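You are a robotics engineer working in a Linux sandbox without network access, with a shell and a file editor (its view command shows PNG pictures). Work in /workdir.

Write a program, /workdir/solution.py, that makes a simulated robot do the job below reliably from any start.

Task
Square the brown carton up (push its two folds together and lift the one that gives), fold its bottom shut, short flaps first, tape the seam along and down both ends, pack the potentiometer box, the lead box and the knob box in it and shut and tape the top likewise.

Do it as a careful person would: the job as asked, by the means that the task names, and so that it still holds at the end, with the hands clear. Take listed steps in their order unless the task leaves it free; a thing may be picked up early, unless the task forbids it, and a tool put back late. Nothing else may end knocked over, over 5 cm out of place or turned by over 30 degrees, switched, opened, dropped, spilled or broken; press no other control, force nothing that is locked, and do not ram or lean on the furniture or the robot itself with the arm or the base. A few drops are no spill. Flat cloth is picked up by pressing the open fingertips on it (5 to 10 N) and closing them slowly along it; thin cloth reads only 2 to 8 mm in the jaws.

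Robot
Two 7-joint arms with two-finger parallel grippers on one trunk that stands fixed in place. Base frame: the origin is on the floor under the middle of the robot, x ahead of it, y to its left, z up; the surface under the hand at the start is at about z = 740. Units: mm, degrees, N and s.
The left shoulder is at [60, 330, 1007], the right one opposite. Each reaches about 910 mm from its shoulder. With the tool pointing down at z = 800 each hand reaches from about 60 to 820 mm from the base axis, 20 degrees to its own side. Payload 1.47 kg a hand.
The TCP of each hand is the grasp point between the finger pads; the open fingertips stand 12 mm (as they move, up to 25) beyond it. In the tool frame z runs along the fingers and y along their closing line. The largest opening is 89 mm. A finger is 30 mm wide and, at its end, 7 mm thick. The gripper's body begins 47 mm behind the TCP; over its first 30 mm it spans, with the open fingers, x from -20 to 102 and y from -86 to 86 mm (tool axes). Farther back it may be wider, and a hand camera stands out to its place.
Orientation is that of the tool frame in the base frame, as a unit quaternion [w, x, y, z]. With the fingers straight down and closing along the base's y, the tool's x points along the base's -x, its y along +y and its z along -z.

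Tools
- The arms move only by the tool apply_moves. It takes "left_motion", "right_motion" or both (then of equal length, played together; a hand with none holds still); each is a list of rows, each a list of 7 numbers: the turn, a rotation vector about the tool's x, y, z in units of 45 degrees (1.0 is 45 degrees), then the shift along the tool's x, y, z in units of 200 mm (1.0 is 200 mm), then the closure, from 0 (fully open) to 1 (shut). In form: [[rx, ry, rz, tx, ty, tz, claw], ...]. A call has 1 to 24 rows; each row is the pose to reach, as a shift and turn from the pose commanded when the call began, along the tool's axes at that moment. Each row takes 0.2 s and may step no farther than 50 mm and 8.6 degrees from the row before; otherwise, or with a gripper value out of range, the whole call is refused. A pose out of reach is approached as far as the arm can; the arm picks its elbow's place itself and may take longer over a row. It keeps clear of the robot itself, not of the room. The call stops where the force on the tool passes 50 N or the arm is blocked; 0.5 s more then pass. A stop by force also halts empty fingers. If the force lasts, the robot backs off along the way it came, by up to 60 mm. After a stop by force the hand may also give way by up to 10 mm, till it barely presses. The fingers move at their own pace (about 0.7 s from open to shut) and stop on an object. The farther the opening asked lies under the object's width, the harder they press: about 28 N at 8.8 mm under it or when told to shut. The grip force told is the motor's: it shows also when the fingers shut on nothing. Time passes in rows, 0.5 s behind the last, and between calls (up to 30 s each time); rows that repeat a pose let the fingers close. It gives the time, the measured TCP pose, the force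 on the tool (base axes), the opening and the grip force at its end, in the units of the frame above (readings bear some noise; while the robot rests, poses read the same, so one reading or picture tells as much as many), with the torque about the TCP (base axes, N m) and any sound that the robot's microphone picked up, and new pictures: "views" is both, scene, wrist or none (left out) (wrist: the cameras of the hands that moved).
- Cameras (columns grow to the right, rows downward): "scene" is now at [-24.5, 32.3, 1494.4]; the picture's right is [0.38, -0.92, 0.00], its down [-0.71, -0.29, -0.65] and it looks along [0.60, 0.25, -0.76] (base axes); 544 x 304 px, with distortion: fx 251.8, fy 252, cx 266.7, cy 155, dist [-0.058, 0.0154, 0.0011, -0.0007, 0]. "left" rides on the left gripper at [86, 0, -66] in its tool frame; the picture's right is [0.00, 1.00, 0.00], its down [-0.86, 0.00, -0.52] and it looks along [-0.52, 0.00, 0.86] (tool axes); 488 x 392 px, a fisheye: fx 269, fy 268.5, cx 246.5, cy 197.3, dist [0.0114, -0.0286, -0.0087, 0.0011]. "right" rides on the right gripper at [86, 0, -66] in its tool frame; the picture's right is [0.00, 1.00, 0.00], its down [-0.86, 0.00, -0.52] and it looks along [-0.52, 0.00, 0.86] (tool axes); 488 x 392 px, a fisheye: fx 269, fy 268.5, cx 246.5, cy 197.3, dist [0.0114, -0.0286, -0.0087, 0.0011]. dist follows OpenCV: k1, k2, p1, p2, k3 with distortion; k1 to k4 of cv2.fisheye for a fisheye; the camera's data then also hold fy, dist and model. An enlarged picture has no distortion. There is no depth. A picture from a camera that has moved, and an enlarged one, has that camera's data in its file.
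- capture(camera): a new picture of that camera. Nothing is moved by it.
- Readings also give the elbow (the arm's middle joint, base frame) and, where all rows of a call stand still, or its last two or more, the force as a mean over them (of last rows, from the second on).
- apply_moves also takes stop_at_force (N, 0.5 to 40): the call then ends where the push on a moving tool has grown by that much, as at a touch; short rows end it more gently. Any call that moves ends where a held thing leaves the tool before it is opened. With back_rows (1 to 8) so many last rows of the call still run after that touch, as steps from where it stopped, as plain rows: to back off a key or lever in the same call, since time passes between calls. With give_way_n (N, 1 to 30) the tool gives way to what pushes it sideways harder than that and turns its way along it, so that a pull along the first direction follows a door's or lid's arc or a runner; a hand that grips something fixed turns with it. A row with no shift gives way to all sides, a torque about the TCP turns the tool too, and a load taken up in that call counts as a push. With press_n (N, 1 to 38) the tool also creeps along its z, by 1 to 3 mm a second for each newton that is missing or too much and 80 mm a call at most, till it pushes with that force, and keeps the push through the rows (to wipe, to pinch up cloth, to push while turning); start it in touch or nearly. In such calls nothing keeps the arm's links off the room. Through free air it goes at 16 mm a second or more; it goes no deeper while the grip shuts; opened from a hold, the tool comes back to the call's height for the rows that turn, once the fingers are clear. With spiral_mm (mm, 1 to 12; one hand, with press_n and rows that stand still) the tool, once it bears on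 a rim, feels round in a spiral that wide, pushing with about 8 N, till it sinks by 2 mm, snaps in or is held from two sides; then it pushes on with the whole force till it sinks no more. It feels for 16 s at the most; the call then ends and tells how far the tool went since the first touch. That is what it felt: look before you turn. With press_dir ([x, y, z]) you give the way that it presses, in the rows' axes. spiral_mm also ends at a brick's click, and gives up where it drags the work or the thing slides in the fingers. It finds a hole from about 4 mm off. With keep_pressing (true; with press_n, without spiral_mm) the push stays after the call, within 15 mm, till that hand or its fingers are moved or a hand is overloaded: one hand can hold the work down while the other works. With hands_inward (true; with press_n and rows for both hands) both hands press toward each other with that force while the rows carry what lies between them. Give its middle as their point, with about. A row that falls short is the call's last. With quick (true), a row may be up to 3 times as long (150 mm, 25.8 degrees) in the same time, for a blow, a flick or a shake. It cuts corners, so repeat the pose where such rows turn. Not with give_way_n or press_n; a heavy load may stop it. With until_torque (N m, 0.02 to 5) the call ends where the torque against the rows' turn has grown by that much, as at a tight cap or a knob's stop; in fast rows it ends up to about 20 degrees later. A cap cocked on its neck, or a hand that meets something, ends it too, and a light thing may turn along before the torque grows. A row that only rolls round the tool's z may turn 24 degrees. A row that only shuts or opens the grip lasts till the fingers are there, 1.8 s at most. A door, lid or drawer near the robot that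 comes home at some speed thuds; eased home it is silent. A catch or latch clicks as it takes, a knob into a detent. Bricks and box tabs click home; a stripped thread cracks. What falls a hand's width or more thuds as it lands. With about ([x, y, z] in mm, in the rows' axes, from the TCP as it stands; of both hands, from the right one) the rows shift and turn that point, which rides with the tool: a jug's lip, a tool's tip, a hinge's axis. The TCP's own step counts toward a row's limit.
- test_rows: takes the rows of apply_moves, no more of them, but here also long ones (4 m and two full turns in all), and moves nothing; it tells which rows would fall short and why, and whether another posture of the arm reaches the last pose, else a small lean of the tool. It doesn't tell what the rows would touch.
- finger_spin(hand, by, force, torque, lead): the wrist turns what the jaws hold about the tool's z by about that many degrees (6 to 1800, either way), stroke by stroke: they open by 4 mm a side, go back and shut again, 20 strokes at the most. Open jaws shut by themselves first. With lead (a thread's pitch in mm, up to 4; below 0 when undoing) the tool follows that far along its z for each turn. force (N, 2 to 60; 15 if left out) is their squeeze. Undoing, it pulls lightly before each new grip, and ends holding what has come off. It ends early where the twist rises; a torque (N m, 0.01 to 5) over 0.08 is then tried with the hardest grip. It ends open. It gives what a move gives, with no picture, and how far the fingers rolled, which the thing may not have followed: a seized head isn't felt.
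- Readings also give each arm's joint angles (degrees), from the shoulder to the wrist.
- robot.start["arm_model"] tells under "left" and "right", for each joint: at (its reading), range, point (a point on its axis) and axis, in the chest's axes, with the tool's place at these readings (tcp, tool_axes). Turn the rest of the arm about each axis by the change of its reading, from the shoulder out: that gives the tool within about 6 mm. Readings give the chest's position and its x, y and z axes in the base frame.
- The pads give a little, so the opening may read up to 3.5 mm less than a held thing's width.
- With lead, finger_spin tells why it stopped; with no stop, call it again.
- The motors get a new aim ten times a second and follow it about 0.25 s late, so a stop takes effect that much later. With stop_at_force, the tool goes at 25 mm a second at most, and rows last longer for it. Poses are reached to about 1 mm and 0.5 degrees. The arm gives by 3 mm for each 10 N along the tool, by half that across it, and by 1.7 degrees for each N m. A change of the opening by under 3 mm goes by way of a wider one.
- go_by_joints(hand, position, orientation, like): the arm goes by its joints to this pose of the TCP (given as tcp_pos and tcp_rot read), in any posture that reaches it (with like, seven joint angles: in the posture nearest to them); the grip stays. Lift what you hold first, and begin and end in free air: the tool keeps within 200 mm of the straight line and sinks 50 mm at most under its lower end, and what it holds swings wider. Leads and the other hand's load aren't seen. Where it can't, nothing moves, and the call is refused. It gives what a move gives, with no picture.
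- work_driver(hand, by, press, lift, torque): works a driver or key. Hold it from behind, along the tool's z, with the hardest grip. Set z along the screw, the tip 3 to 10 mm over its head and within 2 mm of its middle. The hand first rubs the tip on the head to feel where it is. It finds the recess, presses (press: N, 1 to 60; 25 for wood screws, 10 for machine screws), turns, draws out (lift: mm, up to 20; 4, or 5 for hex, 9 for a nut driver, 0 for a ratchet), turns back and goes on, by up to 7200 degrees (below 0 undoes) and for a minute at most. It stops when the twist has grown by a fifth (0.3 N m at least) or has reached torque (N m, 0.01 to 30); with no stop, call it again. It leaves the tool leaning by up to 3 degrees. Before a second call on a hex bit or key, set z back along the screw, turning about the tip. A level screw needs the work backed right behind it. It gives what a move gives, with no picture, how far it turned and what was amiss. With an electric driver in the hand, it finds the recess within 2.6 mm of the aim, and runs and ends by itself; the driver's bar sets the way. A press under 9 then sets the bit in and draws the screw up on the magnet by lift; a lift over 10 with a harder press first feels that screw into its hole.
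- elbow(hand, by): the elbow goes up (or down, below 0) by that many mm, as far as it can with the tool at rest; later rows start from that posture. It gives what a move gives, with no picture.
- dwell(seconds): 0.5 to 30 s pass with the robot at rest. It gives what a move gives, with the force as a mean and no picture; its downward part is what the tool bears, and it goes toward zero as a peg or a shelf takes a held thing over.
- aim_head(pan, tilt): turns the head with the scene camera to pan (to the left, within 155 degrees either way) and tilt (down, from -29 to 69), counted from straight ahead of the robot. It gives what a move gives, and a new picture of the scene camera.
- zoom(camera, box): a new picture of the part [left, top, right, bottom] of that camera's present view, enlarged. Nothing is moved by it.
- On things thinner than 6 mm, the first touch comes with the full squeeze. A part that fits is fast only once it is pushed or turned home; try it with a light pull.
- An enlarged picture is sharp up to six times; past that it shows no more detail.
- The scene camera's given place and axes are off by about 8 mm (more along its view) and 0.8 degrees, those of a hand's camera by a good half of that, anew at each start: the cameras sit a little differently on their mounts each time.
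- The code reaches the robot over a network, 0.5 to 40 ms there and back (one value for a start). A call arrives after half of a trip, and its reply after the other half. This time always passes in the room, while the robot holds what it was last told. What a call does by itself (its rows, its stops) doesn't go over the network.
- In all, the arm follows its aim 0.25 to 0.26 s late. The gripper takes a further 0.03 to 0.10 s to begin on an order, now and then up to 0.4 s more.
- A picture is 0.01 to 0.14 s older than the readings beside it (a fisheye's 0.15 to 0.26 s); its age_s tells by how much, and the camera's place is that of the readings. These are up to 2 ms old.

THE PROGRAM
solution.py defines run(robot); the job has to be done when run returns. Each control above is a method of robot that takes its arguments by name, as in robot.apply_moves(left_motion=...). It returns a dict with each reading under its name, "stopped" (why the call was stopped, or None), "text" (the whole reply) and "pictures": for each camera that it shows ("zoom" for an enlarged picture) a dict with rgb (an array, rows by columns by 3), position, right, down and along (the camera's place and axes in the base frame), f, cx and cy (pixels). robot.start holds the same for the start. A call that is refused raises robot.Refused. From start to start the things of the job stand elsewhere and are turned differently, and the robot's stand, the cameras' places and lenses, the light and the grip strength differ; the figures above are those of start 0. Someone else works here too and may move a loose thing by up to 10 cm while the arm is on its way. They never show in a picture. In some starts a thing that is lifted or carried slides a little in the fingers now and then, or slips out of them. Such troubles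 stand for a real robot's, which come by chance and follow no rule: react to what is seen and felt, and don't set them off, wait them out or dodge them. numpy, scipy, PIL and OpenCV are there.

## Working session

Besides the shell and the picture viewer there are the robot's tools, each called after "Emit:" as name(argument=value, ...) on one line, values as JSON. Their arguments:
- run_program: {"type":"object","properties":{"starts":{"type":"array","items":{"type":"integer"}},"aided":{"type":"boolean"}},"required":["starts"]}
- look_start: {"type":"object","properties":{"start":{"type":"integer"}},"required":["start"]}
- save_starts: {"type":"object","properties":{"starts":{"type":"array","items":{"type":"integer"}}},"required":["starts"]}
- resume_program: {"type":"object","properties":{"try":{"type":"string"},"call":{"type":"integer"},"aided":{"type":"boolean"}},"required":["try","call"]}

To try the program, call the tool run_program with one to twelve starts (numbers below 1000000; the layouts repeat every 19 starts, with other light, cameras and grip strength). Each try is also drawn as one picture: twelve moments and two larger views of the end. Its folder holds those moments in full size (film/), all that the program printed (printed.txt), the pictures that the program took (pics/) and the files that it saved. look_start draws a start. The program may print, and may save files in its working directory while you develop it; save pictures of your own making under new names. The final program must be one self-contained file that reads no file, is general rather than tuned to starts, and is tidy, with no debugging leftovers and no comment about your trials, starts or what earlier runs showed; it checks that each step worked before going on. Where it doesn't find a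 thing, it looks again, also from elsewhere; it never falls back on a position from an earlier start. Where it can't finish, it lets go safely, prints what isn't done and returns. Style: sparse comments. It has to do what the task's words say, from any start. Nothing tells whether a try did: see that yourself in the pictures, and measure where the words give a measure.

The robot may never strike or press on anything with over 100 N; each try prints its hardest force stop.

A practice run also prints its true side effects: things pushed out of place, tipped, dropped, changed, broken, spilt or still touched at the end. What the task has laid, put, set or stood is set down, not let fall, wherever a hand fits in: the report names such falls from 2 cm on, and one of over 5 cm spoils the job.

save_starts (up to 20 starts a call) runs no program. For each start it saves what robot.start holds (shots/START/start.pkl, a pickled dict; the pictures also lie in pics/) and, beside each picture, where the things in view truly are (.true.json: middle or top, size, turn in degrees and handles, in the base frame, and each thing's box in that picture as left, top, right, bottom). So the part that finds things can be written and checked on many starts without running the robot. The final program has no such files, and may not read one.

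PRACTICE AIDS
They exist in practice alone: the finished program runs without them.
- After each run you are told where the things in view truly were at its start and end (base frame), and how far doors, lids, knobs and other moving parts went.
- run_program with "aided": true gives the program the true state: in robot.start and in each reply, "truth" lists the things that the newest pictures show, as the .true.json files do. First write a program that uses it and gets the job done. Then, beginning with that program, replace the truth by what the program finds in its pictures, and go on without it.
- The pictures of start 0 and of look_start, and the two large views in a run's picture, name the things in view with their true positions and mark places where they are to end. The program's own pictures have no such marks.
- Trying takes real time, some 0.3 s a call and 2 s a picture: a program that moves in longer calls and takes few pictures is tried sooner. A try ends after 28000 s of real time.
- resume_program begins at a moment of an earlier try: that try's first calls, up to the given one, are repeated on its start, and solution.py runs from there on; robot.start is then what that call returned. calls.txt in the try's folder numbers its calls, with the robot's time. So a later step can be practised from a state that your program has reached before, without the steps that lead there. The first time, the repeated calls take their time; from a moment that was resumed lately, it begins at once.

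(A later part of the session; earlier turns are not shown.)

```bash
cd /workdir && sed -n 1,420p solution.py
```

```text
"""Squares a flat carton up, folds and tapes its bottom, packs three boxes in it, and folds and tapes its top.

Things are found by fitting their outlines to colour edges in the pictures. Units: mm, degrees, N and s.
"""
import itertools
import math
import re

import cv2
import numpy as np
from scipy.spatial.transform import Rotation as Rot

HANDS = ("left", "right")
X, Y, Z = np.eye(3)
SIDE = {"left": 1, "right": -1}
TABLE, HIGH, WALL = 740.0, 1080.0, 455.0


class Failed(Exception):
    pass


class Slipped(Failed):
    pass


class Refusal(Failed):
    pass


def unit(v):
    v = np.asarray(v, float)
    return v / np.linalg.norm(v)


def turn(axis, deg):
    return Rot.from_rotvec(unit(axis) * math.radians(deg)).as_matrix()


def tool(z, x):
    """Tool axes with the fingers along z and the camera's side towards x."""
    z = unit(z)
    x = unit(np.asarray(x, float) - z * np.dot(x, z))
    return np.column_stack([x, np.cross(z, x), z])


def from_quat(q):
    return Rot.from_quat([q[1], q[2], q[3], q[0]]).as_matrix()


def to_quat(R):
    q = Rot.from_matrix(R).as_quat()
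    return [float(q[3]), float(q[0]), float(q[1]), float(q[2])]


def rotvec(R):
    return Rot.from_matrix(R).as_rotvec(degrees=True)


def wrapped(angle, period=360):
    return (angle + period / 2) % period - period / 2


def ramp(value, off, on):
    return np.clip((value - off) / (on - off), 0, 1)


class Arms:
    def __init__(self, robot):
        self.robot = robot
        self.now = dict(robot.start)
        self.chain = {h: Chain(robot.start, h) for h in HANDS}
        self.cmd = {h: self.pose(h) for h in HANDS}
        self.claw = {h: closure(self.width(h)) for h in HANDS}
        self.trail, self.heard = [], ""

    def pose(self, h):
        return np.array(self.now[h + "_tcp_pos"], float), from_quat(self.now[h + "_tcp_rot"])

    def pos(self, h):
        return self.pose(h)[0]

    def width(self, h):
        return self.now[h + "_width"]

    def force(self, h):
        return np.array(self.now[h + "_wrist_force"], float)

    def joints(self, h):
        return np.array(self.now[h + "_joint angles"], float)

    def call(self, name, **kw):
        try:
            reply = getattr(self.robot, name)(**kw)
        except self.robot.Refused as why:
            raise Refusal(f"{name} was refused: {why}") from None
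        self.now.update(reply)
        self.heard += " ".join(re.findall(r"heard: .*", reply["text"]))
        return reply

    def sync(self, *hands):
        """Later moves count from where the hands truly are, which takes out the arms' own errors."""
        for h in hands or HANDS:
            self.cmd[h] = self.pose(h)

    def jump(self, h, p, R, joints, splits=2):
        try:
            why = self.call("go_by_joints", hand=h, position=p.tolist(), orientation=to_quat(R), like=[float(v) for v in joints])["stopped"]
        except Refusal:
            if not splits:
                raise
            middle = (self.joints(h) + joints) / 2
            self.jump(h, *self.chain[h].forward(middle)[:2], middle, splits - 1)
            return self.jump(h, p, R, joints, splits - 1)
        self.sync(h)
        self.forget(h)
        if why:
            raise stop(why)

    def jump_upright(self, h, p, R, first):
        self.jump(h, p, R, self.chain[h].posture(p, R, first)[0])

    def plan(self, h, path, wrist=80):
        """The cost of a path, and the posture at its start that suits it best."""
        return self.chain[h].plan(self.steps({h: path}, 30, 8, {h: (*path[0][:2], 0.0)})[h], wrist)

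    def prepare(self, h, path, wrist=80):
        """Goes by joints to a path's start, with the elbow set for the rest of it."""
        cost, joints = self.plan(h, path, wrist)
        if cost > 600:
            raise Failed(f"the {h} hand can't reach its work")
        self.jump(h, *path[0][:2], joints)

    def steps(self, paths, mm, deg, last=None):
        """Cuts waypoints (position, axes, closure; None keeps) into rows that both hands share."""
        last = last or {h: (*self.cmd[h], self.claw[h]) for h in paths}
        out = {h: [] for h in paths}
        for i in range(max(len(p) for p in paths.values())):
            goal, n = {}, 1
            for h, path in paths.items():
                w = tuple(path[i]) + (None,) * 3 if i < len(path) else (None,) * 3
                goal[h] = tuple(last[h][k] if w[k] is None else w[k] for k in range(3))
                far = np.linalg.norm(goal[h][0] - last[h][0]) / mm
                wide = np.linalg.norm(rotvec(last[h][1].T @ goal[h][1])) / deg
                n = max(n, math.ceil(max(far, wide) - 1e-6))
            for h in paths:
                (p0, R0, _), (p1, R1, c) = last[h], goal[h]
                v = rotvec(R0.T @ R1)
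                for k in range(1, n + 1):
                    R = R0 @ Rot.from_rotvec(v * k / n, degrees=True).as_matrix()
                    out[h].append((p0 + (p1 - p0) * k / n, R, c))
                last[h] = goal[h]
        return out

    def rows(self, h, poses):
        p0, R0 = self.cmd[h]
        return [[*map(float, rotvec(R0.T @ R) / 45), *map(float, R0.T @ (p - p0) / 200), float(np.clip(c, 0, 1))]
                for p, R, c in poses]

    def play(self, mm=45.0, deg=8.0, frame=None, holding=False, squeezing=False, **kw):
        """Plays waypoints, given in frame (origin, axes), and tells why they were stopped, if they were."""
        paths = {h: kw.pop(h) for h in HANDS if h in kw}
        if frame is not None:
            paths = {h: [framed(frame, w) for w in path] for h, path in paths.items()}
        poses = self.steps(paths, mm, deg)
        total, i, freed = len(next(iter(poses.values()))), 0, 0
        while i < total:
            size = math.ceil((total - i) / math.ceil((total - i) / 22))
            reply = self.call("apply_moves", **{h + "_motion": self.rows(h, poses[h][i:i + size]) for h in poses}, **kw)
            why, short = reply["stopped"], re.search(r".*out of reach.*", reply["text"])
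            row = re.search(r"row (\d+)", why or "")
            done = int(row.group(1)) - 1 if row else 0 if why else size
            self.trail += [{h: (*self.cmd[h], self.claw[h]) for h in poses}] + [{h: poses[h][k] for h in poses} for k in range(i, i + done - 1)]
            for h in poses:
                p, R, self.claw[h] = poses[h][i + size - 1]
                self.cmd[h] = self.pose(h) if why or short or "press_n" in kw else (p, R)
            if short:
                raise Failed(short.group(0))
            # a finger that comes free of what it pushed is reported like a lost load, a squeeze now and then like a block
            if why and ("held thing" in why and not holding and freed < 8 or "blocked (hand" in why and squeezing and freed < 2):
                i, freed = i + (done if row else size - 1), freed + 1
                rest = self.steps({h: poses[h][i:] for h in poses}, max(mm, 20), deg)
                poses, total, i = rest, len(next(iter(rest.values()))), 0
            elif why:
                return why
            else:
                i += size
        return None

    def move(self, **kw):
        why = self.play(**kw)
        if why:
            raise stop(why)

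    def hover(self, **kw):
        self.move(**kw)
        self.sync(*[h for h in HANDS if h in kw])

    def shift(self, by, *hands, **kw):
        self.move(**{h: [(self.cmd[h][0] + by,)] for h in hands}, **kw)

    def back_out(self, *hands):
        """Takes the hands back the way they came since they were last in the clear."""
        rows = [{h: row[h] for h in hands if h in row} for row in self.trail[::-1]]
        try:
            for moving, group in itertools.groupby(filter(None, rows), tuple):
                group = list(group)
                self.move(**{h: [row[h] for row in group] for h in moving})
        finally:
            self.forget(*hands)

    def forget(self, *hands):
        self.trail = [{h: w for h, w in row.items() if h not in hands} for row in self.trail if set(row) - set(hands)]


def stop(why):
    return (Slipped if "held thing" in why else Failed)(f"a move was stopped: {why}")


def framed(frame, waypoint):
    p, R, claw = (*waypoint, None, None)[:3]
    return frame[0] + frame[1] @ p, None if R is None else frame[1] @ R, claw


def overhead(waypoint):
    p, R = waypoint[:2]
    return np.array([np.clip(p[0], 380, 580), min(p[1], 330), max(p[2], HIGH)]), tool(-Z, R[:, 0])


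def from_above(path):
    return [(overhead(path[0])[0], path[0][1]), *path, overhead(path[-1])]


def frame_at(pose, height=0.0):
    return np.array([pose[0], pose[1], TABLE + height]), turn(Z, pose[2])


def tip(width):
    """How far the fingertips stand beyond the TCP at this opening."""
    return math.sqrt(3600 - (width / 2 - 6) ** 2) - 34.3


def closure(width):
    return 1 - width / 89


class Chain:
    """One arm's kinematics in the base frame."""

    def __init__(self, start, h):
        m = start["arm_model"][h]
        o, C = np.array(start["chest position"], float), np.array(start["chest axes"], float).T
        self.side, self.wall = SIDE[h], np.inf
        self.at = np.array(m["at"], float)
        self.lo, self.hi = np.array(m["range"], float).T
        self.point = np.array(m["point"]) @ C.T + o
        self.axis = np.array([unit(C @ a) for a in np.array(m["axis"], float)])
        self.tcp = C @ np.array(m["tcp"]) + o
        self.axes = Rot.from_matrix(C @ np.array(m["tool_axes"]).T).as_matrix()

    def forward(self, q):
        R, t = np.eye(3), np.zeros(3)
        points, axes = [], []
        turns = Rot.from_rotvec(self.axis * np.radians(q - self.at)[:, None]).as_matrix()
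        for p, a, Q in zip(self.point, self.axis, turns):
            points.append(R @ p + t)
            axes.append(R @ a)
            t = R @ (p - Q @ p) + t
            R = R @ Q
        return R @ self.tcp + t, R @ self.axes, np.array(points), np.array(axes)

    def inverse(self, p, R, q, rounds=40, free=np.ones(7)):
        """The least change of the free joints that reaches the pose, and by how much it misses."""
        q = np.array(q, float)
        for left in range(rounds, -1, -1):
            p1, R1, points, axes = self.forward(q)
            e = np.r_[(p - p1) / 300, np.radians(rotvec(R @ R1.T))]
            if np.linalg.norm(e) < 2e-3 or not left:
                break
            J = np.r_[np.cross(axes, p1 - points).T / 300, axes.T] * free
            dq = np.degrees(J.T @ np.linalg.solve(J @ J.T + 3e-4 * np.eye(6), e))
            q = np.clip(q + dq * min(1, 15 / (np.abs(dq).max() + 1e-9)), self.lo + 1, self.hi - 1)
        return q, 300 * np.linalg.norm(e)

    def posture(self, p, R, first, wrist=80, second=None):
        """The posture for a pose with the first joint (or else the second) at that angle and the wrist bent that way, and its miss."""
        out = p - self.point[0]
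        bearing = math.degrees(math.atan2(-self.side * out[1], out[0]))
        roll = wrapped(math.degrees(math.atan2(self.side * R[1, 0], R[0, 0])) + bearing)
        seed = [first, second or 20, bearing - first, 140 - wrist / 3, 0, wrist, roll]
        return self.inverse(p, R, seed, free=np.arange(7) != (1 if second else 0))

    def strain(self, q, wall):
        """How near a posture is to the joints' ends, to a straight wrist, to the mast and to the wall on the left."""
        _, _, points, axes = self.forward(q)
        elbow, wrist = points[3], points[4]
        leftmost = max(elbow[1] + 100 * abs(axes[3, 1]) + 55, wrist[1] + 80)
        mast = min(np.hypot(*(elbow + (wrist - elbow) * t)[:2]) for t in (0, 0.3, 0.6, 1))
        return (4 * max(leftmost - wall, 0) + 30 * max(leftmost - self.wall + 5, 0) + 2 * max(150 - mast, 0) + 6 * max(q[3] - 162, 0)
                + 0.25 * max(1230 - elbow[2], 0) + 0.3 * max(230 - self.side * elbow[1], 0)
                + 4 * max(12 - np.minimum(q - self.lo, self.hi - q).min(), 0) + max(25 - abs(q[5]), 0) + 6 * max(16 - q[1], 0) * (self.side > 0))

    def plan(self, poses, wrist=80):
        """The cost and the posture for the first pose from which the arm follows the others best."""
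        wall = np.clip(max(p[1] for p, *_ in poses) + 75, WALL, self.wall - 15)
        best = np.inf, None
        for first, second in [(a, None) for a in range(20 if self.side > 0 else -40, 161, 10)] + [(120, a) for a in range(15, 66, 5)]:
            start, miss = self.posture(*poses[0][:2], first, wrist, second)
            if miss > 2 or self.side > 0 and start[1] < 3:
                continue
            q, worst, travel = start, 0.0, 0.0
            for p, R, _ in poses:
                new, miss = self.inverse(p, R, q, 4)
                worst = max(worst, self.strain(new, wall) + 20 * miss + 2 * max(np.abs(new - q).max() - 20, 0))
                travel, q = travel + 0.03 * np.linalg.norm(new - q), new
                if worst + travel > best[0]:
                    break
            else:
                best = min(best, (worst + travel + 200 * (q[5] < 0), start), key=lambda option: option[0])
        return best


def project(pic, points):
    c = (np.atleast_2d(points) - pic["position"]) @ np.array([pic["right"], pic["down"], pic["along"]]).T
    if pic.get("model") == "fisheye":
        r = np.hypot(c[:, 0], c[:, 1]) + 1e-9
        t = np.minimum(np.arctan2(r, c[:, 2]), 1.3)
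        xy = c[:, :2] * (t * np.polyval([*pic["dist"][::-1], 1], t * t) / r)[:, None]
    else:
        xy = c[:, :2] / np.maximum(c[:, 2:], 1)
        if "dist" in pic:
            r2 = np.minimum((xy * xy).sum(1), 3)
            xy = xy * np.polyval([pic["dist"][1], pic["dist"][0], 1], r2)[:, None]
    return xy * [pic["f"], pic.get("fy", pic["f"])] + [pic["cx"], pic["cy"]]


def remount(pic, error):
    """The picture's camera, turned (degrees) and shifted (mm) in its own axes."""
    axes = np.array([pic["right"], pic["down"], pic["along"]]).T
    right, down, along = (axes @ Rot.from_rotvec(error[:3], degrees=True).as_matrix()).T
    return {**pic, "position": pic["position"] + axes @ error[3:], "right": right, "down": down, "along": along}


def sample(image, uv):
    uv = uv.astype(np.float32)
    return cv2.remap(image, uv[..., 0], uv[..., 1], cv2.INTER_LINEAR)


def inside(pic, uv, margin=1):
    return ((uv > margin) & (uv < np.array(pic["rgb"].shape[1::-1]) - 1 - margin)).all(-1)


def lattice(xs, ys, z):
    return np.stack(np.meshgrid(xs, ys, [z], indexing="ij"), -1)[:, :, 0].astype(float)


def plan_view(pic, image, grid):
    return sample(image, project(pic, grid.reshape(-1, 3)).reshape(*grid.shape[:2], 2))


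def chroma(rgb):
    r, g, b = np.moveaxis(np.log(cv2.GaussianBlur(rgb.astype(np.float32), (0, 0), 0.7) + 4), 2, 0)
    return np.dstack([r - g, g - b, np.maximum(np.maximum(r, g), b)])


def colour(pic, name):
    """How much each pixel is of that colour, judged against the table's."""
    a, b, light = np.moveaxis(pic["tint"], 2, 0)
    lit = ramp(light, -2.1, -1.6)
    if name == "dark":
        return ramp(light, -0.35, -1.15) * ramp(np.maximum(abs(a + 0.07), abs(b + 0.17)), 0.5, 0.3)
    if name == "blue":
        return ramp(a + b, -0.7, -1.0) * lit
    if name == "yellow":
        return ramp(b - 2 * a, 0.2, 0.5) * ramp(b, 0.3, 0.5) * lit
    if name == "red":
        return ramp(a - b, 0.25, 0.6) * lit
    if name == "orange":
        return ramp(a, 0.14, 0.24) * ramp(b, 0.2, 0.36) * ramp(b - 2 * a, 0.45, 0.25) * ramp(a - b, 0.4, 0.2) * lit
    if name == "gun":
        return np.maximum(colour(pic, "red"), colour(pic, "orange"))
    return ramp(a, 0.025, 0.1) * ramp(a - b, 0.45, 0.25) * ramp(b - 2 * a, 0.35, 0.15) * lit * (1 - colour(pic, "orange"))


def outline(shapes):
    """Points round a union of convex shapes: their two corners, the share between these, the normal."""
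    corners, first = np.vstack(shapes), np.cumsum([0] + [len(s) for s in shapes])
    rings = [k + cv2.convexHull(s.astype(np.float32), returnPoints=False)[:, 0] for k, s in zip(first, shapes)]
    i, j = np.concatenate(rings), np.concatenate([np.roll(r, -1) for r in rings])
    d = corners[j] - corners[i]
    length = np.linalg.norm(d, axis=1) + 1e-9
    normal = d[:, ::-1] * [1, -1] / length[:, None]
    count = np.clip(length / 4, 1, 150).astype(int)
    e = np.repeat(np.arange(len(i)), count)
    t = np.concatenate([(np.arange(n) + 0.5) / n for n in count])[:, None]
    beyond = (corners[i[e]] + t * d[e] + normal[e]) @ normal.T > (corners[i] * normal).sum(1)
    ends = np.cumsum([0] + [len(r) for r in rings])
    free = np.all([beyond[:, a:b].any(1) for a, b in zip(ends, ends[1:])], 0)
    return i[e][free], j[e][free], t[free], normal[e][free]


def fit(masks, draw, expected, spread, reaches, start=None):
    """The values at which the shapes that draw gives for each mask lie on its edges, and the least share that does in any direction."""
    expected, spread = np.array(expected, float), np.array(spread, float)
    x = np.array(expected if start is None else start, float)
    for reach in reaches:
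        drawn = [draw(x + d) for d in np.vstack([0 * spread, np.diag(spread) / 100])]
        half = max(4, int(reach * 0.6))
        s = np.arange(-2 * reach - half, 2 * reach + half + 1) / 2
        slopes, misses, steps, normals = [], [], [], []
        for k, mask in enumerate(masks):
            i, j, t, n = outline(drawn[0][k])
            points = [(1 - t) * c[i] + t * c[j] for c in (np.vstack(d[k]) for d in drawn)]
            seen = inside({"rgb": mask}, points[0], 4)
            if not seen.any():
                continue
            profile = sample(mask, np.clip(points[0][:, None] + n[:, None] * s[:, None], 0, np.array(mask.shape[::-1]) - 1))
            kernel = np.r_[np.ones(half), 0, -np.ones(half)] / half
            step = np.lib.stride_tricks.sliding_window_view(profile, len(kernel), 1) @ kernel
            best = (step * (1 - 0.3 * (s[half:-half] / reach) ** 2)).argmax(1)
```

```bash
cd /workdir && sed -n 420,860p solution.py
```

```text
            best = (step * (1 - 0.3 * (s[half:-half] / reach) ** 2)).argmax(1)
            slopes.append(np.stack([((p - points[0]) * n).sum(1) * 100 for p in points[1:]], 1)[seen])
            normals.append(n[seen])
            misses.append(s[half:-half][best][seen])
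            steps.append(step[np.arange(len(best)), best][seen])
        if not slopes:
            return x, 0.0
        J, miss, strength = np.vstack(slopes), np.concatenate(misses), ramp(np.concatenate(steps), 0.2, 0.6)
        change = np.zeros(len(x))
        for _ in range(5):
            w = 0.2 * strength / (1 + ((miss - J @ change) / (0.25 * reach)) ** 2) ** 2
            change = np.linalg.solve(J.T * w @ J + np.eye(len(x)), J.T * w @ miss - (x - expected) / spread)
        x += change * spread
    held = strength * (abs(miss - J @ change) < 2.5)
    facing = (np.vstack(normals) @ drum(0, 0, 1, (0,))[:15, :2].T) ** 4
    return x, float((held @ facing / (facing.sum(0) + 3)).min())


def block(x, y, z):
    return np.array([[a, b, c] for a in x for b in y for c in z], float)


def drum(x, y, radius, z):
    t = np.radians(np.arange(0, 360, 12))
    return np.array([[x + radius * math.cos(a), y + radius * math.sin(a), c] for a in t for c in z])


def finger_tips(p, R, width):
    return [block((-15, 15), (s * width / 2, s * (width / 2 + 7)), (tip(width) - 24, tip(width))) @ R.T + p for s in (1, -1)]


def placed(model, values, scale=1.0):
    return [scale * s @ turn(Z, values[2]).T + [values[0], values[1], TABLE] for s in model(*values[3:])]


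def box_model(height):
    """A box that lies flat (40 high) or on its narrow side (52)."""
    return [block((-57, 57), (height / 2 - 45.5, 45.5 - height / 2), (0, height - 0.5))]


def upright_box_model():
    return [block((-26, 26), (-20, 20), (0, 114))]


def gun_model():
    return [drum(35.5, 9, 53, (5, 54)), block((-152, -26), (-28, -6), (16, 42))]


def upset_gun_model():
    """The gun with its plate on top, which hides half of the roll."""
    roll = drum(35.5, -9, 53, (5, 54))
    return [roll[roll[:, 1] < -14], block((-152, -38), (6, 28), (16, 42))]


def edgewise_gun_model(side, pitch):
    """The gun on its edge, with its hub to the left (side 1) or right and its nose dipped by pitch."""
    parts = [(s - 29 * Z) @ (turn(Y, pitch) @ turn(X, -90 * side)).T for s in gun_model() + [drum(141.8, -51.5, 12, (4, 54))]]
    return lambda: [s - np.vstack(parts)[:, 2].min() * Z for s in parts]


def rise(angle):
    """Direction of a short wall of the lying carton, which rises from flat by angle."""
    return math.sin(math.radians(angle)) * Z - math.cos(math.radians(angle)) * Y


def flat_model():
    return [block((-49, 49), (-185, 185), (0, 10)), block((-125, 125), (-180, 180), (0, 10))]


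def carton_plates(skew, upper=(0, 0, 0, 0), lower=(0, 0, 0, 0)):
    """The carton about its middle, its seam along x; the near, far, left and right flaps are folded in by these angles."""
    across, plates = turn(Z, skew) @ Y, []
    walls = (-110 * X, across, 75, 47), (110 * X, -across, 75, 47), (75 * across, X, 110, 51), (-75 * across, -X, 110, 51)
    for (middle, along, half, hinge), *angles in zip(walls, upper, lower):
        out = np.cross(Z, along)
        plates.append(block((-half - 1, half + 1), (0, 3.5), (-hinge, hinge)) @ [along, out, Z] + middle)
        for s, a in zip((1, -1), np.radians(angles)):
            up = s * math.cos(a) * Z - math.sin(a) * out
            flap = block((3 - half, half - 3), (-1.75, 1.75), (0, 75.5)) @ [along, np.cross(up, along), up]
            plates.append(flap + middle + 1.75 * out + s * hinge * Z)
    return plates


def tube_model(angle):
    """The opened carton about the long wall that it lies on; angle is that of its short walls."""
    return [p @ [Y, Z, X] + 75 * rise(angle) + 3.5 * Z for p in carton_plates(90 - angle)]


def standing_model(middle):
    """The carton with its walls' middle at that height, by its skew and its upper flaps' angles."""
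    lower = [0 if middle > 100 else 90] * 4
    return lambda skew, *upper: [p + middle * Z for p in carton_plates(skew, upper, lower)]


def lying_model():
    """The carton on a short wall, its open end towards the robot."""
    return [p @ [Z, Y, -X] + 113.5 * Z for p in carton_plates(0, lower=[90] * 4)]


REACHES = (24, 16, 10, 6, 4, 3, 3)
SURE = {"brown": 0.45, "gun": 0.45, "red": 0.6, "blue": 0.45, "yellow": 0.5}
BOXES = {"potentiometer box": "blue", "lead box": "red", "knob box": "yellow"}


class Eyes:
    def __init__(self, arms):
        self.arms = arms
        self.error = {camera: np.zeros(6) for camera in ("scene", *HANDS)}
        self.table, self.whole, self.camera = {}, {}, "scene"

    def prepare(self, camera, pic):
        tint = chroma(pic["rgb"])
        if camera not in self.table:
            ys = {"scene": np.r_[-480:-240:10, 240:480:10], "left": np.r_[230:520:10], "right": np.r_[-480:-230:10]}
            patch = plan_view(pic, tint, lattice(np.r_[420:690:10], ys[camera], TABLE))
            self.table[camera] = np.median(patch.reshape(-1, 3), 0)
        return {**remount(pic, self.error[camera]), "tint": tint - self.table[camera]}

    def look(self, camera="scene"):
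        self.whole[camera] = self.prepare(camera, self.arms.call("capture", camera=camera)["pictures"][camera])
        return self.whole[camera]

    def close_up(self, solids, margin, camera="scene"):
        """An enlarged picture that holds the solids, with about margin (mm) round them."""
        whole = self.whole[camera] if camera == "scene" else self.look(camera)
        points = np.vstack(solids)
        uv = project(whole, np.vstack([points + margin * d for d in (X, Y, -X, -Y)]))
        size = np.array(whole["rgb"].shape[1::-1])
        half = size * np.clip((np.ptp(uv, axis=0) / size).max(), 0.17, 0.98) / 2
        middle = np.clip((uv.min(0) + uv.max(0)) / 2, half, size - half)
        box = [int(v) for v in np.r_[middle - half, middle + half]]
        return self.prepare(camera, self.arms.call("zoom", camera=camera, box=box)["pictures"]["zoom"])

    def tips(self, h):
        return finger_tips(*self.arms.pose(h), self.arms.width(h))

    def calibrate(self, camera, views):
        """Finds how the camera sits on its mount from (picture, fingertips) pairs."""
        masks = [colour(pic, "dark") for pic, _ in views]
        starts, spread = np.zeros((1, 6)), np.array([0.8, 0.8, 0.8, 8, 8, 12]) * (1 if camera == "scene" else 0.55)

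        def draw(error):
            return [[project(remount(pic, error), s) for s in tips] for pic, tips in views]
        if camera == "scene":
            starts = np.array([[0, 0, roll, 0, 0, along] for roll in (-1, 1) for along in (-18.0, 0, 18)])
            for start in starts:
                shift = np.median([best_shift(mask, shapes, 70) / pic["f"] for mask, shapes, (pic, _) in zip(masks, draw(start), views)], 0)
                start[:2] = np.degrees([shift[1], -shift[0]])
        error, share = max((fit(masks, draw, np.zeros(6), spread, (20, 14, 10, 6, 4, 3, 3), start) for start in starts), key=lambda f: f[1])
        if share > 0.35:
            self.error[camera] = self.error[camera] + error
        return share > 0.35

    def match(self, pic, hue, model, guess, spread):
        """The fitted values and their share of edges; things may look a little larger or smaller than they are."""
        values, share = fit([colour(pic, hue)], lambda v: [[project(pic, s) for s in placed(model, v[:-1], v[-1])]],
                            np.r_[guess, 1], np.r_[spread, 0.01], REACHES)
        return values[:-1], share

    def measure(self, hue, model, guess, spread=(), camera="scene"):
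        pic, self.camera = self.close_up(placed(model, guess), 30, camera), camera
        return self.match(pic, hue, model, guess, np.r_[60, 60, 30, spread])

    def find(self, hue, model, guess, spread=(), turns=range(-40, 41, 10), known=True, cameras=("scene", *HANDS)):
        """The values (x, y, yaw and the model's own) of a thing on the table, or None."""
        guess = np.array(guess, float)
        for camera in cameras:
            if known and camera == cameras[0]:
                values, share = self.measure(hue, model, guess, spread, camera)
                if share > SURE[hue] + 0.1:
                    return values
            for start, _ in likely_places([self.look(camera)], hue, model, guess, turns):
                values, share = self.measure(hue, model, start, spread, camera)
                if share > 0.15 and np.abs(values - start)[:2].max() > 12:
                    values, share = self.measure(hue, model, values, spread, camera)
                if share > SURE[hue]:
                    return values
        return None


def shows(pic, hue, point):
    return sample(colour(pic, hue), project(pic, point + 6 * drum(0, 0, 1, (0,)))[None]).mean() > 0.3


def likely_places(pics, hue, model, guess, turns):
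    """The three places on the table where the colour fills the model's outline best, each with its score."""
    level = TABLE + np.mean([s[:, 2].mean() for s in model(*guess[3:])])
    grid = lattice(np.r_[150:960:5], np.r_[-650:700:5], level)
    scores = np.zeros((len(turns), *grid.shape[:2]))
    for pic in pics:
        eye, plan = pic["position"], plan_view(pic, colour(pic, hue), grid) / len(pics)
        for score, t in zip(scores, turns):
            inner = np.zeros((121, 121), np.uint8)
            for s in placed(model, np.r_[guess[:2], guess[2] + t, guess[3:]]):
                shadow = (eye + (s - eye) * (level - eye[2]) / np.minimum(s[:, 2:] - eye[2], -1))[:, :2] - guess[:2]
                cv2.fillConvexPoly(inner, cv2.convexHull(np.round(shadow[:, ::-1] / 5 + 60).astype(np.int32)), 1)
            band = cv2.dilate(inner, np.ones((7, 7))) - inner
            score += cv2.filter2D(plan, -1, inner / max(inner.sum(), 1) - band / max(band.sum(), 1), borderType=cv2.BORDER_CONSTANT)
    for _ in range(3):
        k, i, j = np.unravel_index(scores.argmax(), scores.shape)
        if scores[k, i, j] < 0.2:
            return
        yield np.r_[grid[i, j, :2], guess[2] + turns[k], guess[3:]], scores[k, i, j]
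        scores[:, max(i - 10, 0):i + 11, max(j - 10, 0):j + 11] = 0


def best_shift(mask, shapes, reach):
    """The shift in pixels that lays the shapes' outline best on the mask's edge."""
    i, j, t, n = outline(shapes)
    corners = np.vstack(shapes)
    points = ((1 - t) * corners[i] + t * corners[j])[::2]
    shifts = lattice(np.r_[-reach:reach:3], np.r_[-reach:reach:3], 0)[..., :2].reshape(-1, 1, 2)
    score = sum(side * sample(mask, points - 4 * side * n[::2] + shifts).mean(1) for side in (1, -1))
    return shifts[score.argmax(), 0]


class Room:
    """Where the table's front edge and the wall on its left are, and how far each place is from anything but the carton."""

    def __init__(self, pic, gun):
        self.grid = lattice(np.r_[100:1000:4], np.r_[-640:640:4], TABLE)
        a, b, light = np.moveaxis(plan_view(pic, pic["tint"], self.grid), 2, 0)
        free = ((a > -0.06) & (a < 0.22) & (b > -0.085) & (b < 0.26) & (light > -1.3)).astype(np.uint8)
        free = cv2.morphologyEx(free, cv2.MORPH_CLOSE, np.ones((3, 3)))
        areas = cv2.connectedComponents(cv2.morphologyEx(free, cv2.MORPH_OPEN, np.ones((7, 7))))[1]
        table = np.isin(areas, areas[115:]) & (areas > 0)
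        front = int(np.percentile(table[:, 90:230].argmax(0), 75))
        self.wall = max(self.grid[0, -1, 1] - 4 * np.median(table[front + 8:165, ::-1].argmax(1)), WALL + 25)
        self.edge, free[:front + 3] = self.grid[front, 0, 0], 1
        for s in placed(lambda: gun_model() + [block((60, 155), (-64, -15), (0,))], gun):
            cv2.fillConvexPoly(free, cv2.convexHull(np.round((s - self.grid[0, 0])[:, 1::-1] / 4).astype(np.int32)), 0)
        self.gap = 4 * (cv2.distanceTransform(free, cv2.DIST_L2, 5) - cv2.distanceTransform(1 - free, cv2.DIST_L2, 5))

    def crowding(self, points, poses, margin):
        """For each pose (x, y, yaw), how deep the points come within margin of other things."""
        c, s = np.cos(np.radians(poses[:, 2:])), np.sin(np.radians(poses[:, 2:]))
        x = poses[:, :1] + c * points[:, 0] - s * points[:, 1] - self.grid[0, 0, 0]
        y = poses[:, 1:2] + s * points[:, 0] + c * points[:, 1] - self.grid[0, 0, 1]
        return np.maximum(margin - sample(self.gap, np.dstack([y, x]) / 4).min(1), 0)

    def work_place(self):
        needs = np.vstack([patch(-135, 135, -140, 140), patch(135, 180, -40, 40)])
        poses = lattice(np.r_[490:526:5], np.r_[25:46:5], 0).reshape(-1, 3)
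        cost = (4 * self.crowding(needs, poses, 5) + 4 * np.maximum(self.edge + 135 - poses[:, 0], 0)
                + 0.7 * self.crowding(patch(-60, 60, -140, 140), poses, 55) + np.hypot(poses[:, 0] - 515, poses[:, 1] - 35))
        return poses[cost.argmin(), :2]

    def squaring_way(self, now, place):
        """The poses to slide the flat carton through, if any, so that the fingers fit in beside both of its folds."""
        card = patch(-127, 127, -183, 183)
        fingers = np.vstack([patch(-52, 52, 190, 228), patch(-52, 52, -228, -190)])
        slides = lattice(np.r_[-160:121:10], np.r_[-80:81:8], 0).reshape(-1, 3)
        poses = np.vstack([now + slides - [0, 0, now[2] * share] for share in (0, 0.25, 0.5, 0.75, 1)] + [now])
        bends = np.array([now + (poses - now) * share for share in (0.5, X, Y + Z)])
        swept = np.array([np.max([self.crowding(card, p, 0) for p in ((now + bend) / 2, bend, (bend + poses) / 2)], 0) for bend in bends])
        overhang = np.maximum(self.edge + 130 - poses[:, 0], 0)
        cost = (6 * self.crowding(fingers, poses, 8) + 0.3 * self.crowding(fingers, poses, 35) + 4 * self.crowding(card, poses, 4)
                + 4 * swept.min(0) + 0.3 * overhang + 6 * np.maximum(overhang - 70, 0) + 2 * np.maximum(abs(poses[:, 2]) - 10, 0)
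                + np.maximum(abs(poses[:, 0] - place[0] + 25) - 55, 0) + 0.08 * np.linalg.norm(poses - now, axis=1))
        k = cost.argmin()
        return [bends[swept[:, k].argmin(), k], poses[k]] if cost[k] < cost[-1] - 12 else []


def patch(x0, x1, y0, y1):
    return lattice(np.linspace(x0, x1, 2 + int(x1 - x0) // 16), np.linspace(y0, y1, 2 + int(y1 - y0) // 16), 0).reshape(-1, 3)


def side_grip(point, n, d, width=60, lean=26):
    """Pose that lays the edges of both fingertips on a wall with outward normal n, coming along d."""
    R = tool(math.cos(math.radians(lean)) * d - math.sin(math.radians(lean)) * n, n)
    return point - R @ [-15, 0, tip(width)], R, closure(width)


def leaning(side, out, along=np.zeros(3)):
    """Fingers down with the camera towards side, the hand leaning that way by out degrees."""
    return tool(-Z - math.tan(math.radians(out)) * side - along, side)


def on_flap(hinge, n, angle, r, R, off=0.0):
    """Pose of a shut hand whose tip bears, from the side n, on a flap that is folded away by angle."""
    a = math.radians(angle)
    e, m = math.cos(a) * Z - math.sin(a) * n, math.sin(a) * Z + math.cos(a) * n
    return hinge + r * e + (off + 1.75 + np.abs(m @ R) @ [15, 7, 0]) * m - tip(0) * R[:, 2], R, 1.0


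def long_flap(angle, splay=None, up=0.0):
    """Both hands on the long flaps; with splay, clear of flaps that stand out by that angle."""
    off = 0.0 if splay is None else 76 * math.sin(math.radians(splay)) + 18
    up += 0.0 if splay is None else 76 * math.cos(math.radians(splay)) - 86
    return {h: on_flap(77 * s * Y + (51 + up) * Z, s * Y, angle, np.interp(angle, [0, 60, 90], [68, 52, 46]), leaning(s * Y, 27), off)
            for h, s in SIDE.items()}


def on_tips(point, R, width):
    """Pose with the middle between the fingertips over point and their lowest edge at its height."""
    return point + (np.abs(R[2]) @ [15, width / 2 + 7, 0]) * Z - tip(width) * R[:, 2], R, closure(width)


def box_grip(height):
    return np.array([-10, 0, height + 2.0]), leaning(X, -10)


def gap_to_boxes(points, boxes):
    """How far the points stay off the boxes that lie at these poses, seen from above."""
    return min(((np.abs((points - origin) @ axes)[:, :2] - [57, 26]).max(1).min() for origin, axes in map(frame_at, boxes)), default=np.inf)


def rolling_at(roller, phi):
    """The gun's frame with its roller there and its handle raised by phi from pointing at the robot."""
    axes = turn(Y, phi) @ np.column_stack([X, Z, -Y])
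    return roller - axes @ ROLLER, axes


def give(phi):
    """How far the held gun's roller yields to a force, in mm a newton."""
    axes = rolling_at(ROLLER, phi)[1]
    return axes @ np.diag([0.4, 2.2, 0]) @ axes.T


def moved(waypoint, by):
    return (waypoint[0] + by, *waypoint[1:])


def drawn_back(waypoint, mm):
    return moved(waypoint, -mm * waypoint[1][:, 2])


def beside(pose, y):
    return np.r_[framed(frame_at(pose), (y * Y,))[0][:2], pose[2]]


def both(*poses):
    return {h: [pose[h] for pose in poses] for h in HANDS}


def alike(a, b, within):
    return max(abs(a[0] - b[0]), abs(a[1] - b[1]), 2 * abs(wrapped(a[2] - b[2]))) < within


OUTWARD = {h: tool(-Z, s * Y) for h, s in SIDE.items()}
READY = {h: np.array([450, 270 * s, 1220.0]) for h, s in SIDE.items()}
ON_FLAPS, ON_END, ON_BOTTOM = 126.0, 113.7, 53.0
TAIL = 6
HAND = np.vstack([block((77, 108), (-13, 13), (-66,)), block((-15, 15), (-84, 84), (-60,)), block((-54,), (-15, 15), (-100,))])
WRIST = block((-45, 45), (-50, 50), (-150, -250))
ROLLER, BLADE = np.array([141.8, -51.5, 29]), np.array([129.3, -24.8, 29])
# the gun's frame in the hand's: held aslant, its handle's end bears on the gripper and can't sink
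GRIP = leaning(X, -48).T @ [55, 17, -29] + 6 * Z, leaning(X, -48).T
ON_SHOW = rolling_at(np.array([500, -230, 900]), 80)
GUN_WAY = [(np.array([540, -330, 850.0]), tool(X - 0.7 * Z, X)), (np.array([520, -330, 1010.0]), tool(-Z, X)),
           (np.array([500, -300, 1030.0]), tool(-Z, -Y))]
GUN_POSES = [(gun_model, 0), (upset_gun_model, 0), (edgewise_gun_model(1, -21), 1), (edgewise_gun_model(1, 50), 1), (edgewise_gun_model(-1, -7), -1)]
ALL_ROUND = range(-180, 180, 10)


class Job:
    def __init__(self, robot):
        self.arms = Arms(robot)
        self.eyes = Eyes(self.arms)
        self.carton = self.shape = self.place = self.clearing = self.gun = self.held = self.shown = self.box = None
        self.proud = self.astray = self.laid = False
        self.edge, self.wall = 0.0, WALL
        self.opening, self.skew, self.middle, self.flaps = 3.0, 0.0, ON_FLAPS, np.zeros(4)

    def attempt(self, step, *args, tries=3):
        for n in range(tries):
            try:
                if n:
                    self.withdraw()
                return step(*args)
            except Failed as error:
                trouble = error
                print(f"Trouble: {trouble}")
        self.withdraw()
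        raise trouble

    def withdraw(self):
        """Takes both hands clear of the work, and sets down what they hold."""
        A = self.arms
        if self.held is not None and A.width("right") < 15:
            self.release_gun()
        try:
            A.back_out(*HANDS)
        except Failed:
            A.shift(40 * Z, *HANDS, mm=5, stop_at_force=15)
        if self.box is not None and 30 < A.width("left") < 56:
            self.put_box()
        if self.held is not None and A.width("right") < 30:
            self.stand_back("left")
            self.put_gun()
        self.box = self.held = self.shown = None
        self.stand_back()

    def stand_back(self, *hands):
        A = self.arms
        hands = [h for h in hands or HANDS if np.linalg.norm(A.pos(h) - READY[h]) > 20]
        if hands:
            A.forget(*hands)
            A.move(**{h: [(A.cmd[h][0] + np.clip(HIGH - A.cmd[h][0][2], 0, 40) * Z,), (*overhead(A.cmd[h]), 0.0)] for h in hands})
        for h in hands[::-1]:
            A.jump_upright(h, READY[h], OUTWARD[h], 135 if h == "left" else 15)

    def see(self, what, hue, model, guess, spread=(), **kw):
        values = self.eyes.find(hue, model, guess, spread, **kw)
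        if values is None:
            raise Failed(f"the {what} can't be seen as expected")
        return values

    def see_carton(self, model, angles=(), spread=(), **kw):
        """Measures the carton's place and the model's angles, and gives these."""
        values = self.see("carton", "brown", model, np.r_[self.carton, angles], spread, **kw)
        self.carton, self.shape = values[:3], model(*values[3:])
        return values[3:]

    def see_standing(self, spread=5):
        """Measures the standing carton and its near, far, left and right upper flaps' angles."""
        self.carton[2] = wrapped(self.carton[2], 180)
        values = self.see_carton(standing_model(self.middle), np.r_[self.skew, self.flaps], np.r_[3, np.ones(4) * spread])
        self.skew, self.flaps = values[0], values[1:]

    def unmoved(self, hue, model, pose, cameras):
        for camera in cameras:
            values, share = self.eyes.measure(hue, model, pose, camera=camera)
            if share > 0.25 and alike(values, pose, 6 if camera == "scene" else 10):
                return True
        return False

    def approach(self, paths, height=0.0):
        """Takes the hands to the second waypoints of paths by the carton, anew if it is moved meanwhile; gives its frame."""
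        A, steady = self.arms, False
        for _ in range(4):
            before, F = self.carton, frame_at(self.carton, height)
            for h, path in paths.items():
                A.prepare(h, from_above([framed(F, w) for w in path]))
            A.hover(frame=F, **{h: path[:2] for h, path in paths.items()})
            if steady or self.unmoved("brown", lambda: self.shape, before, ("scene", *paths)):
                return F
            A.move(frame=F, **{h: path[:1] for h, path in paths.items()})
            self.stand_back(*paths)
            self.see_carton(lambda: self.shape)
            steady = alike(before, self.carton, 5)
```

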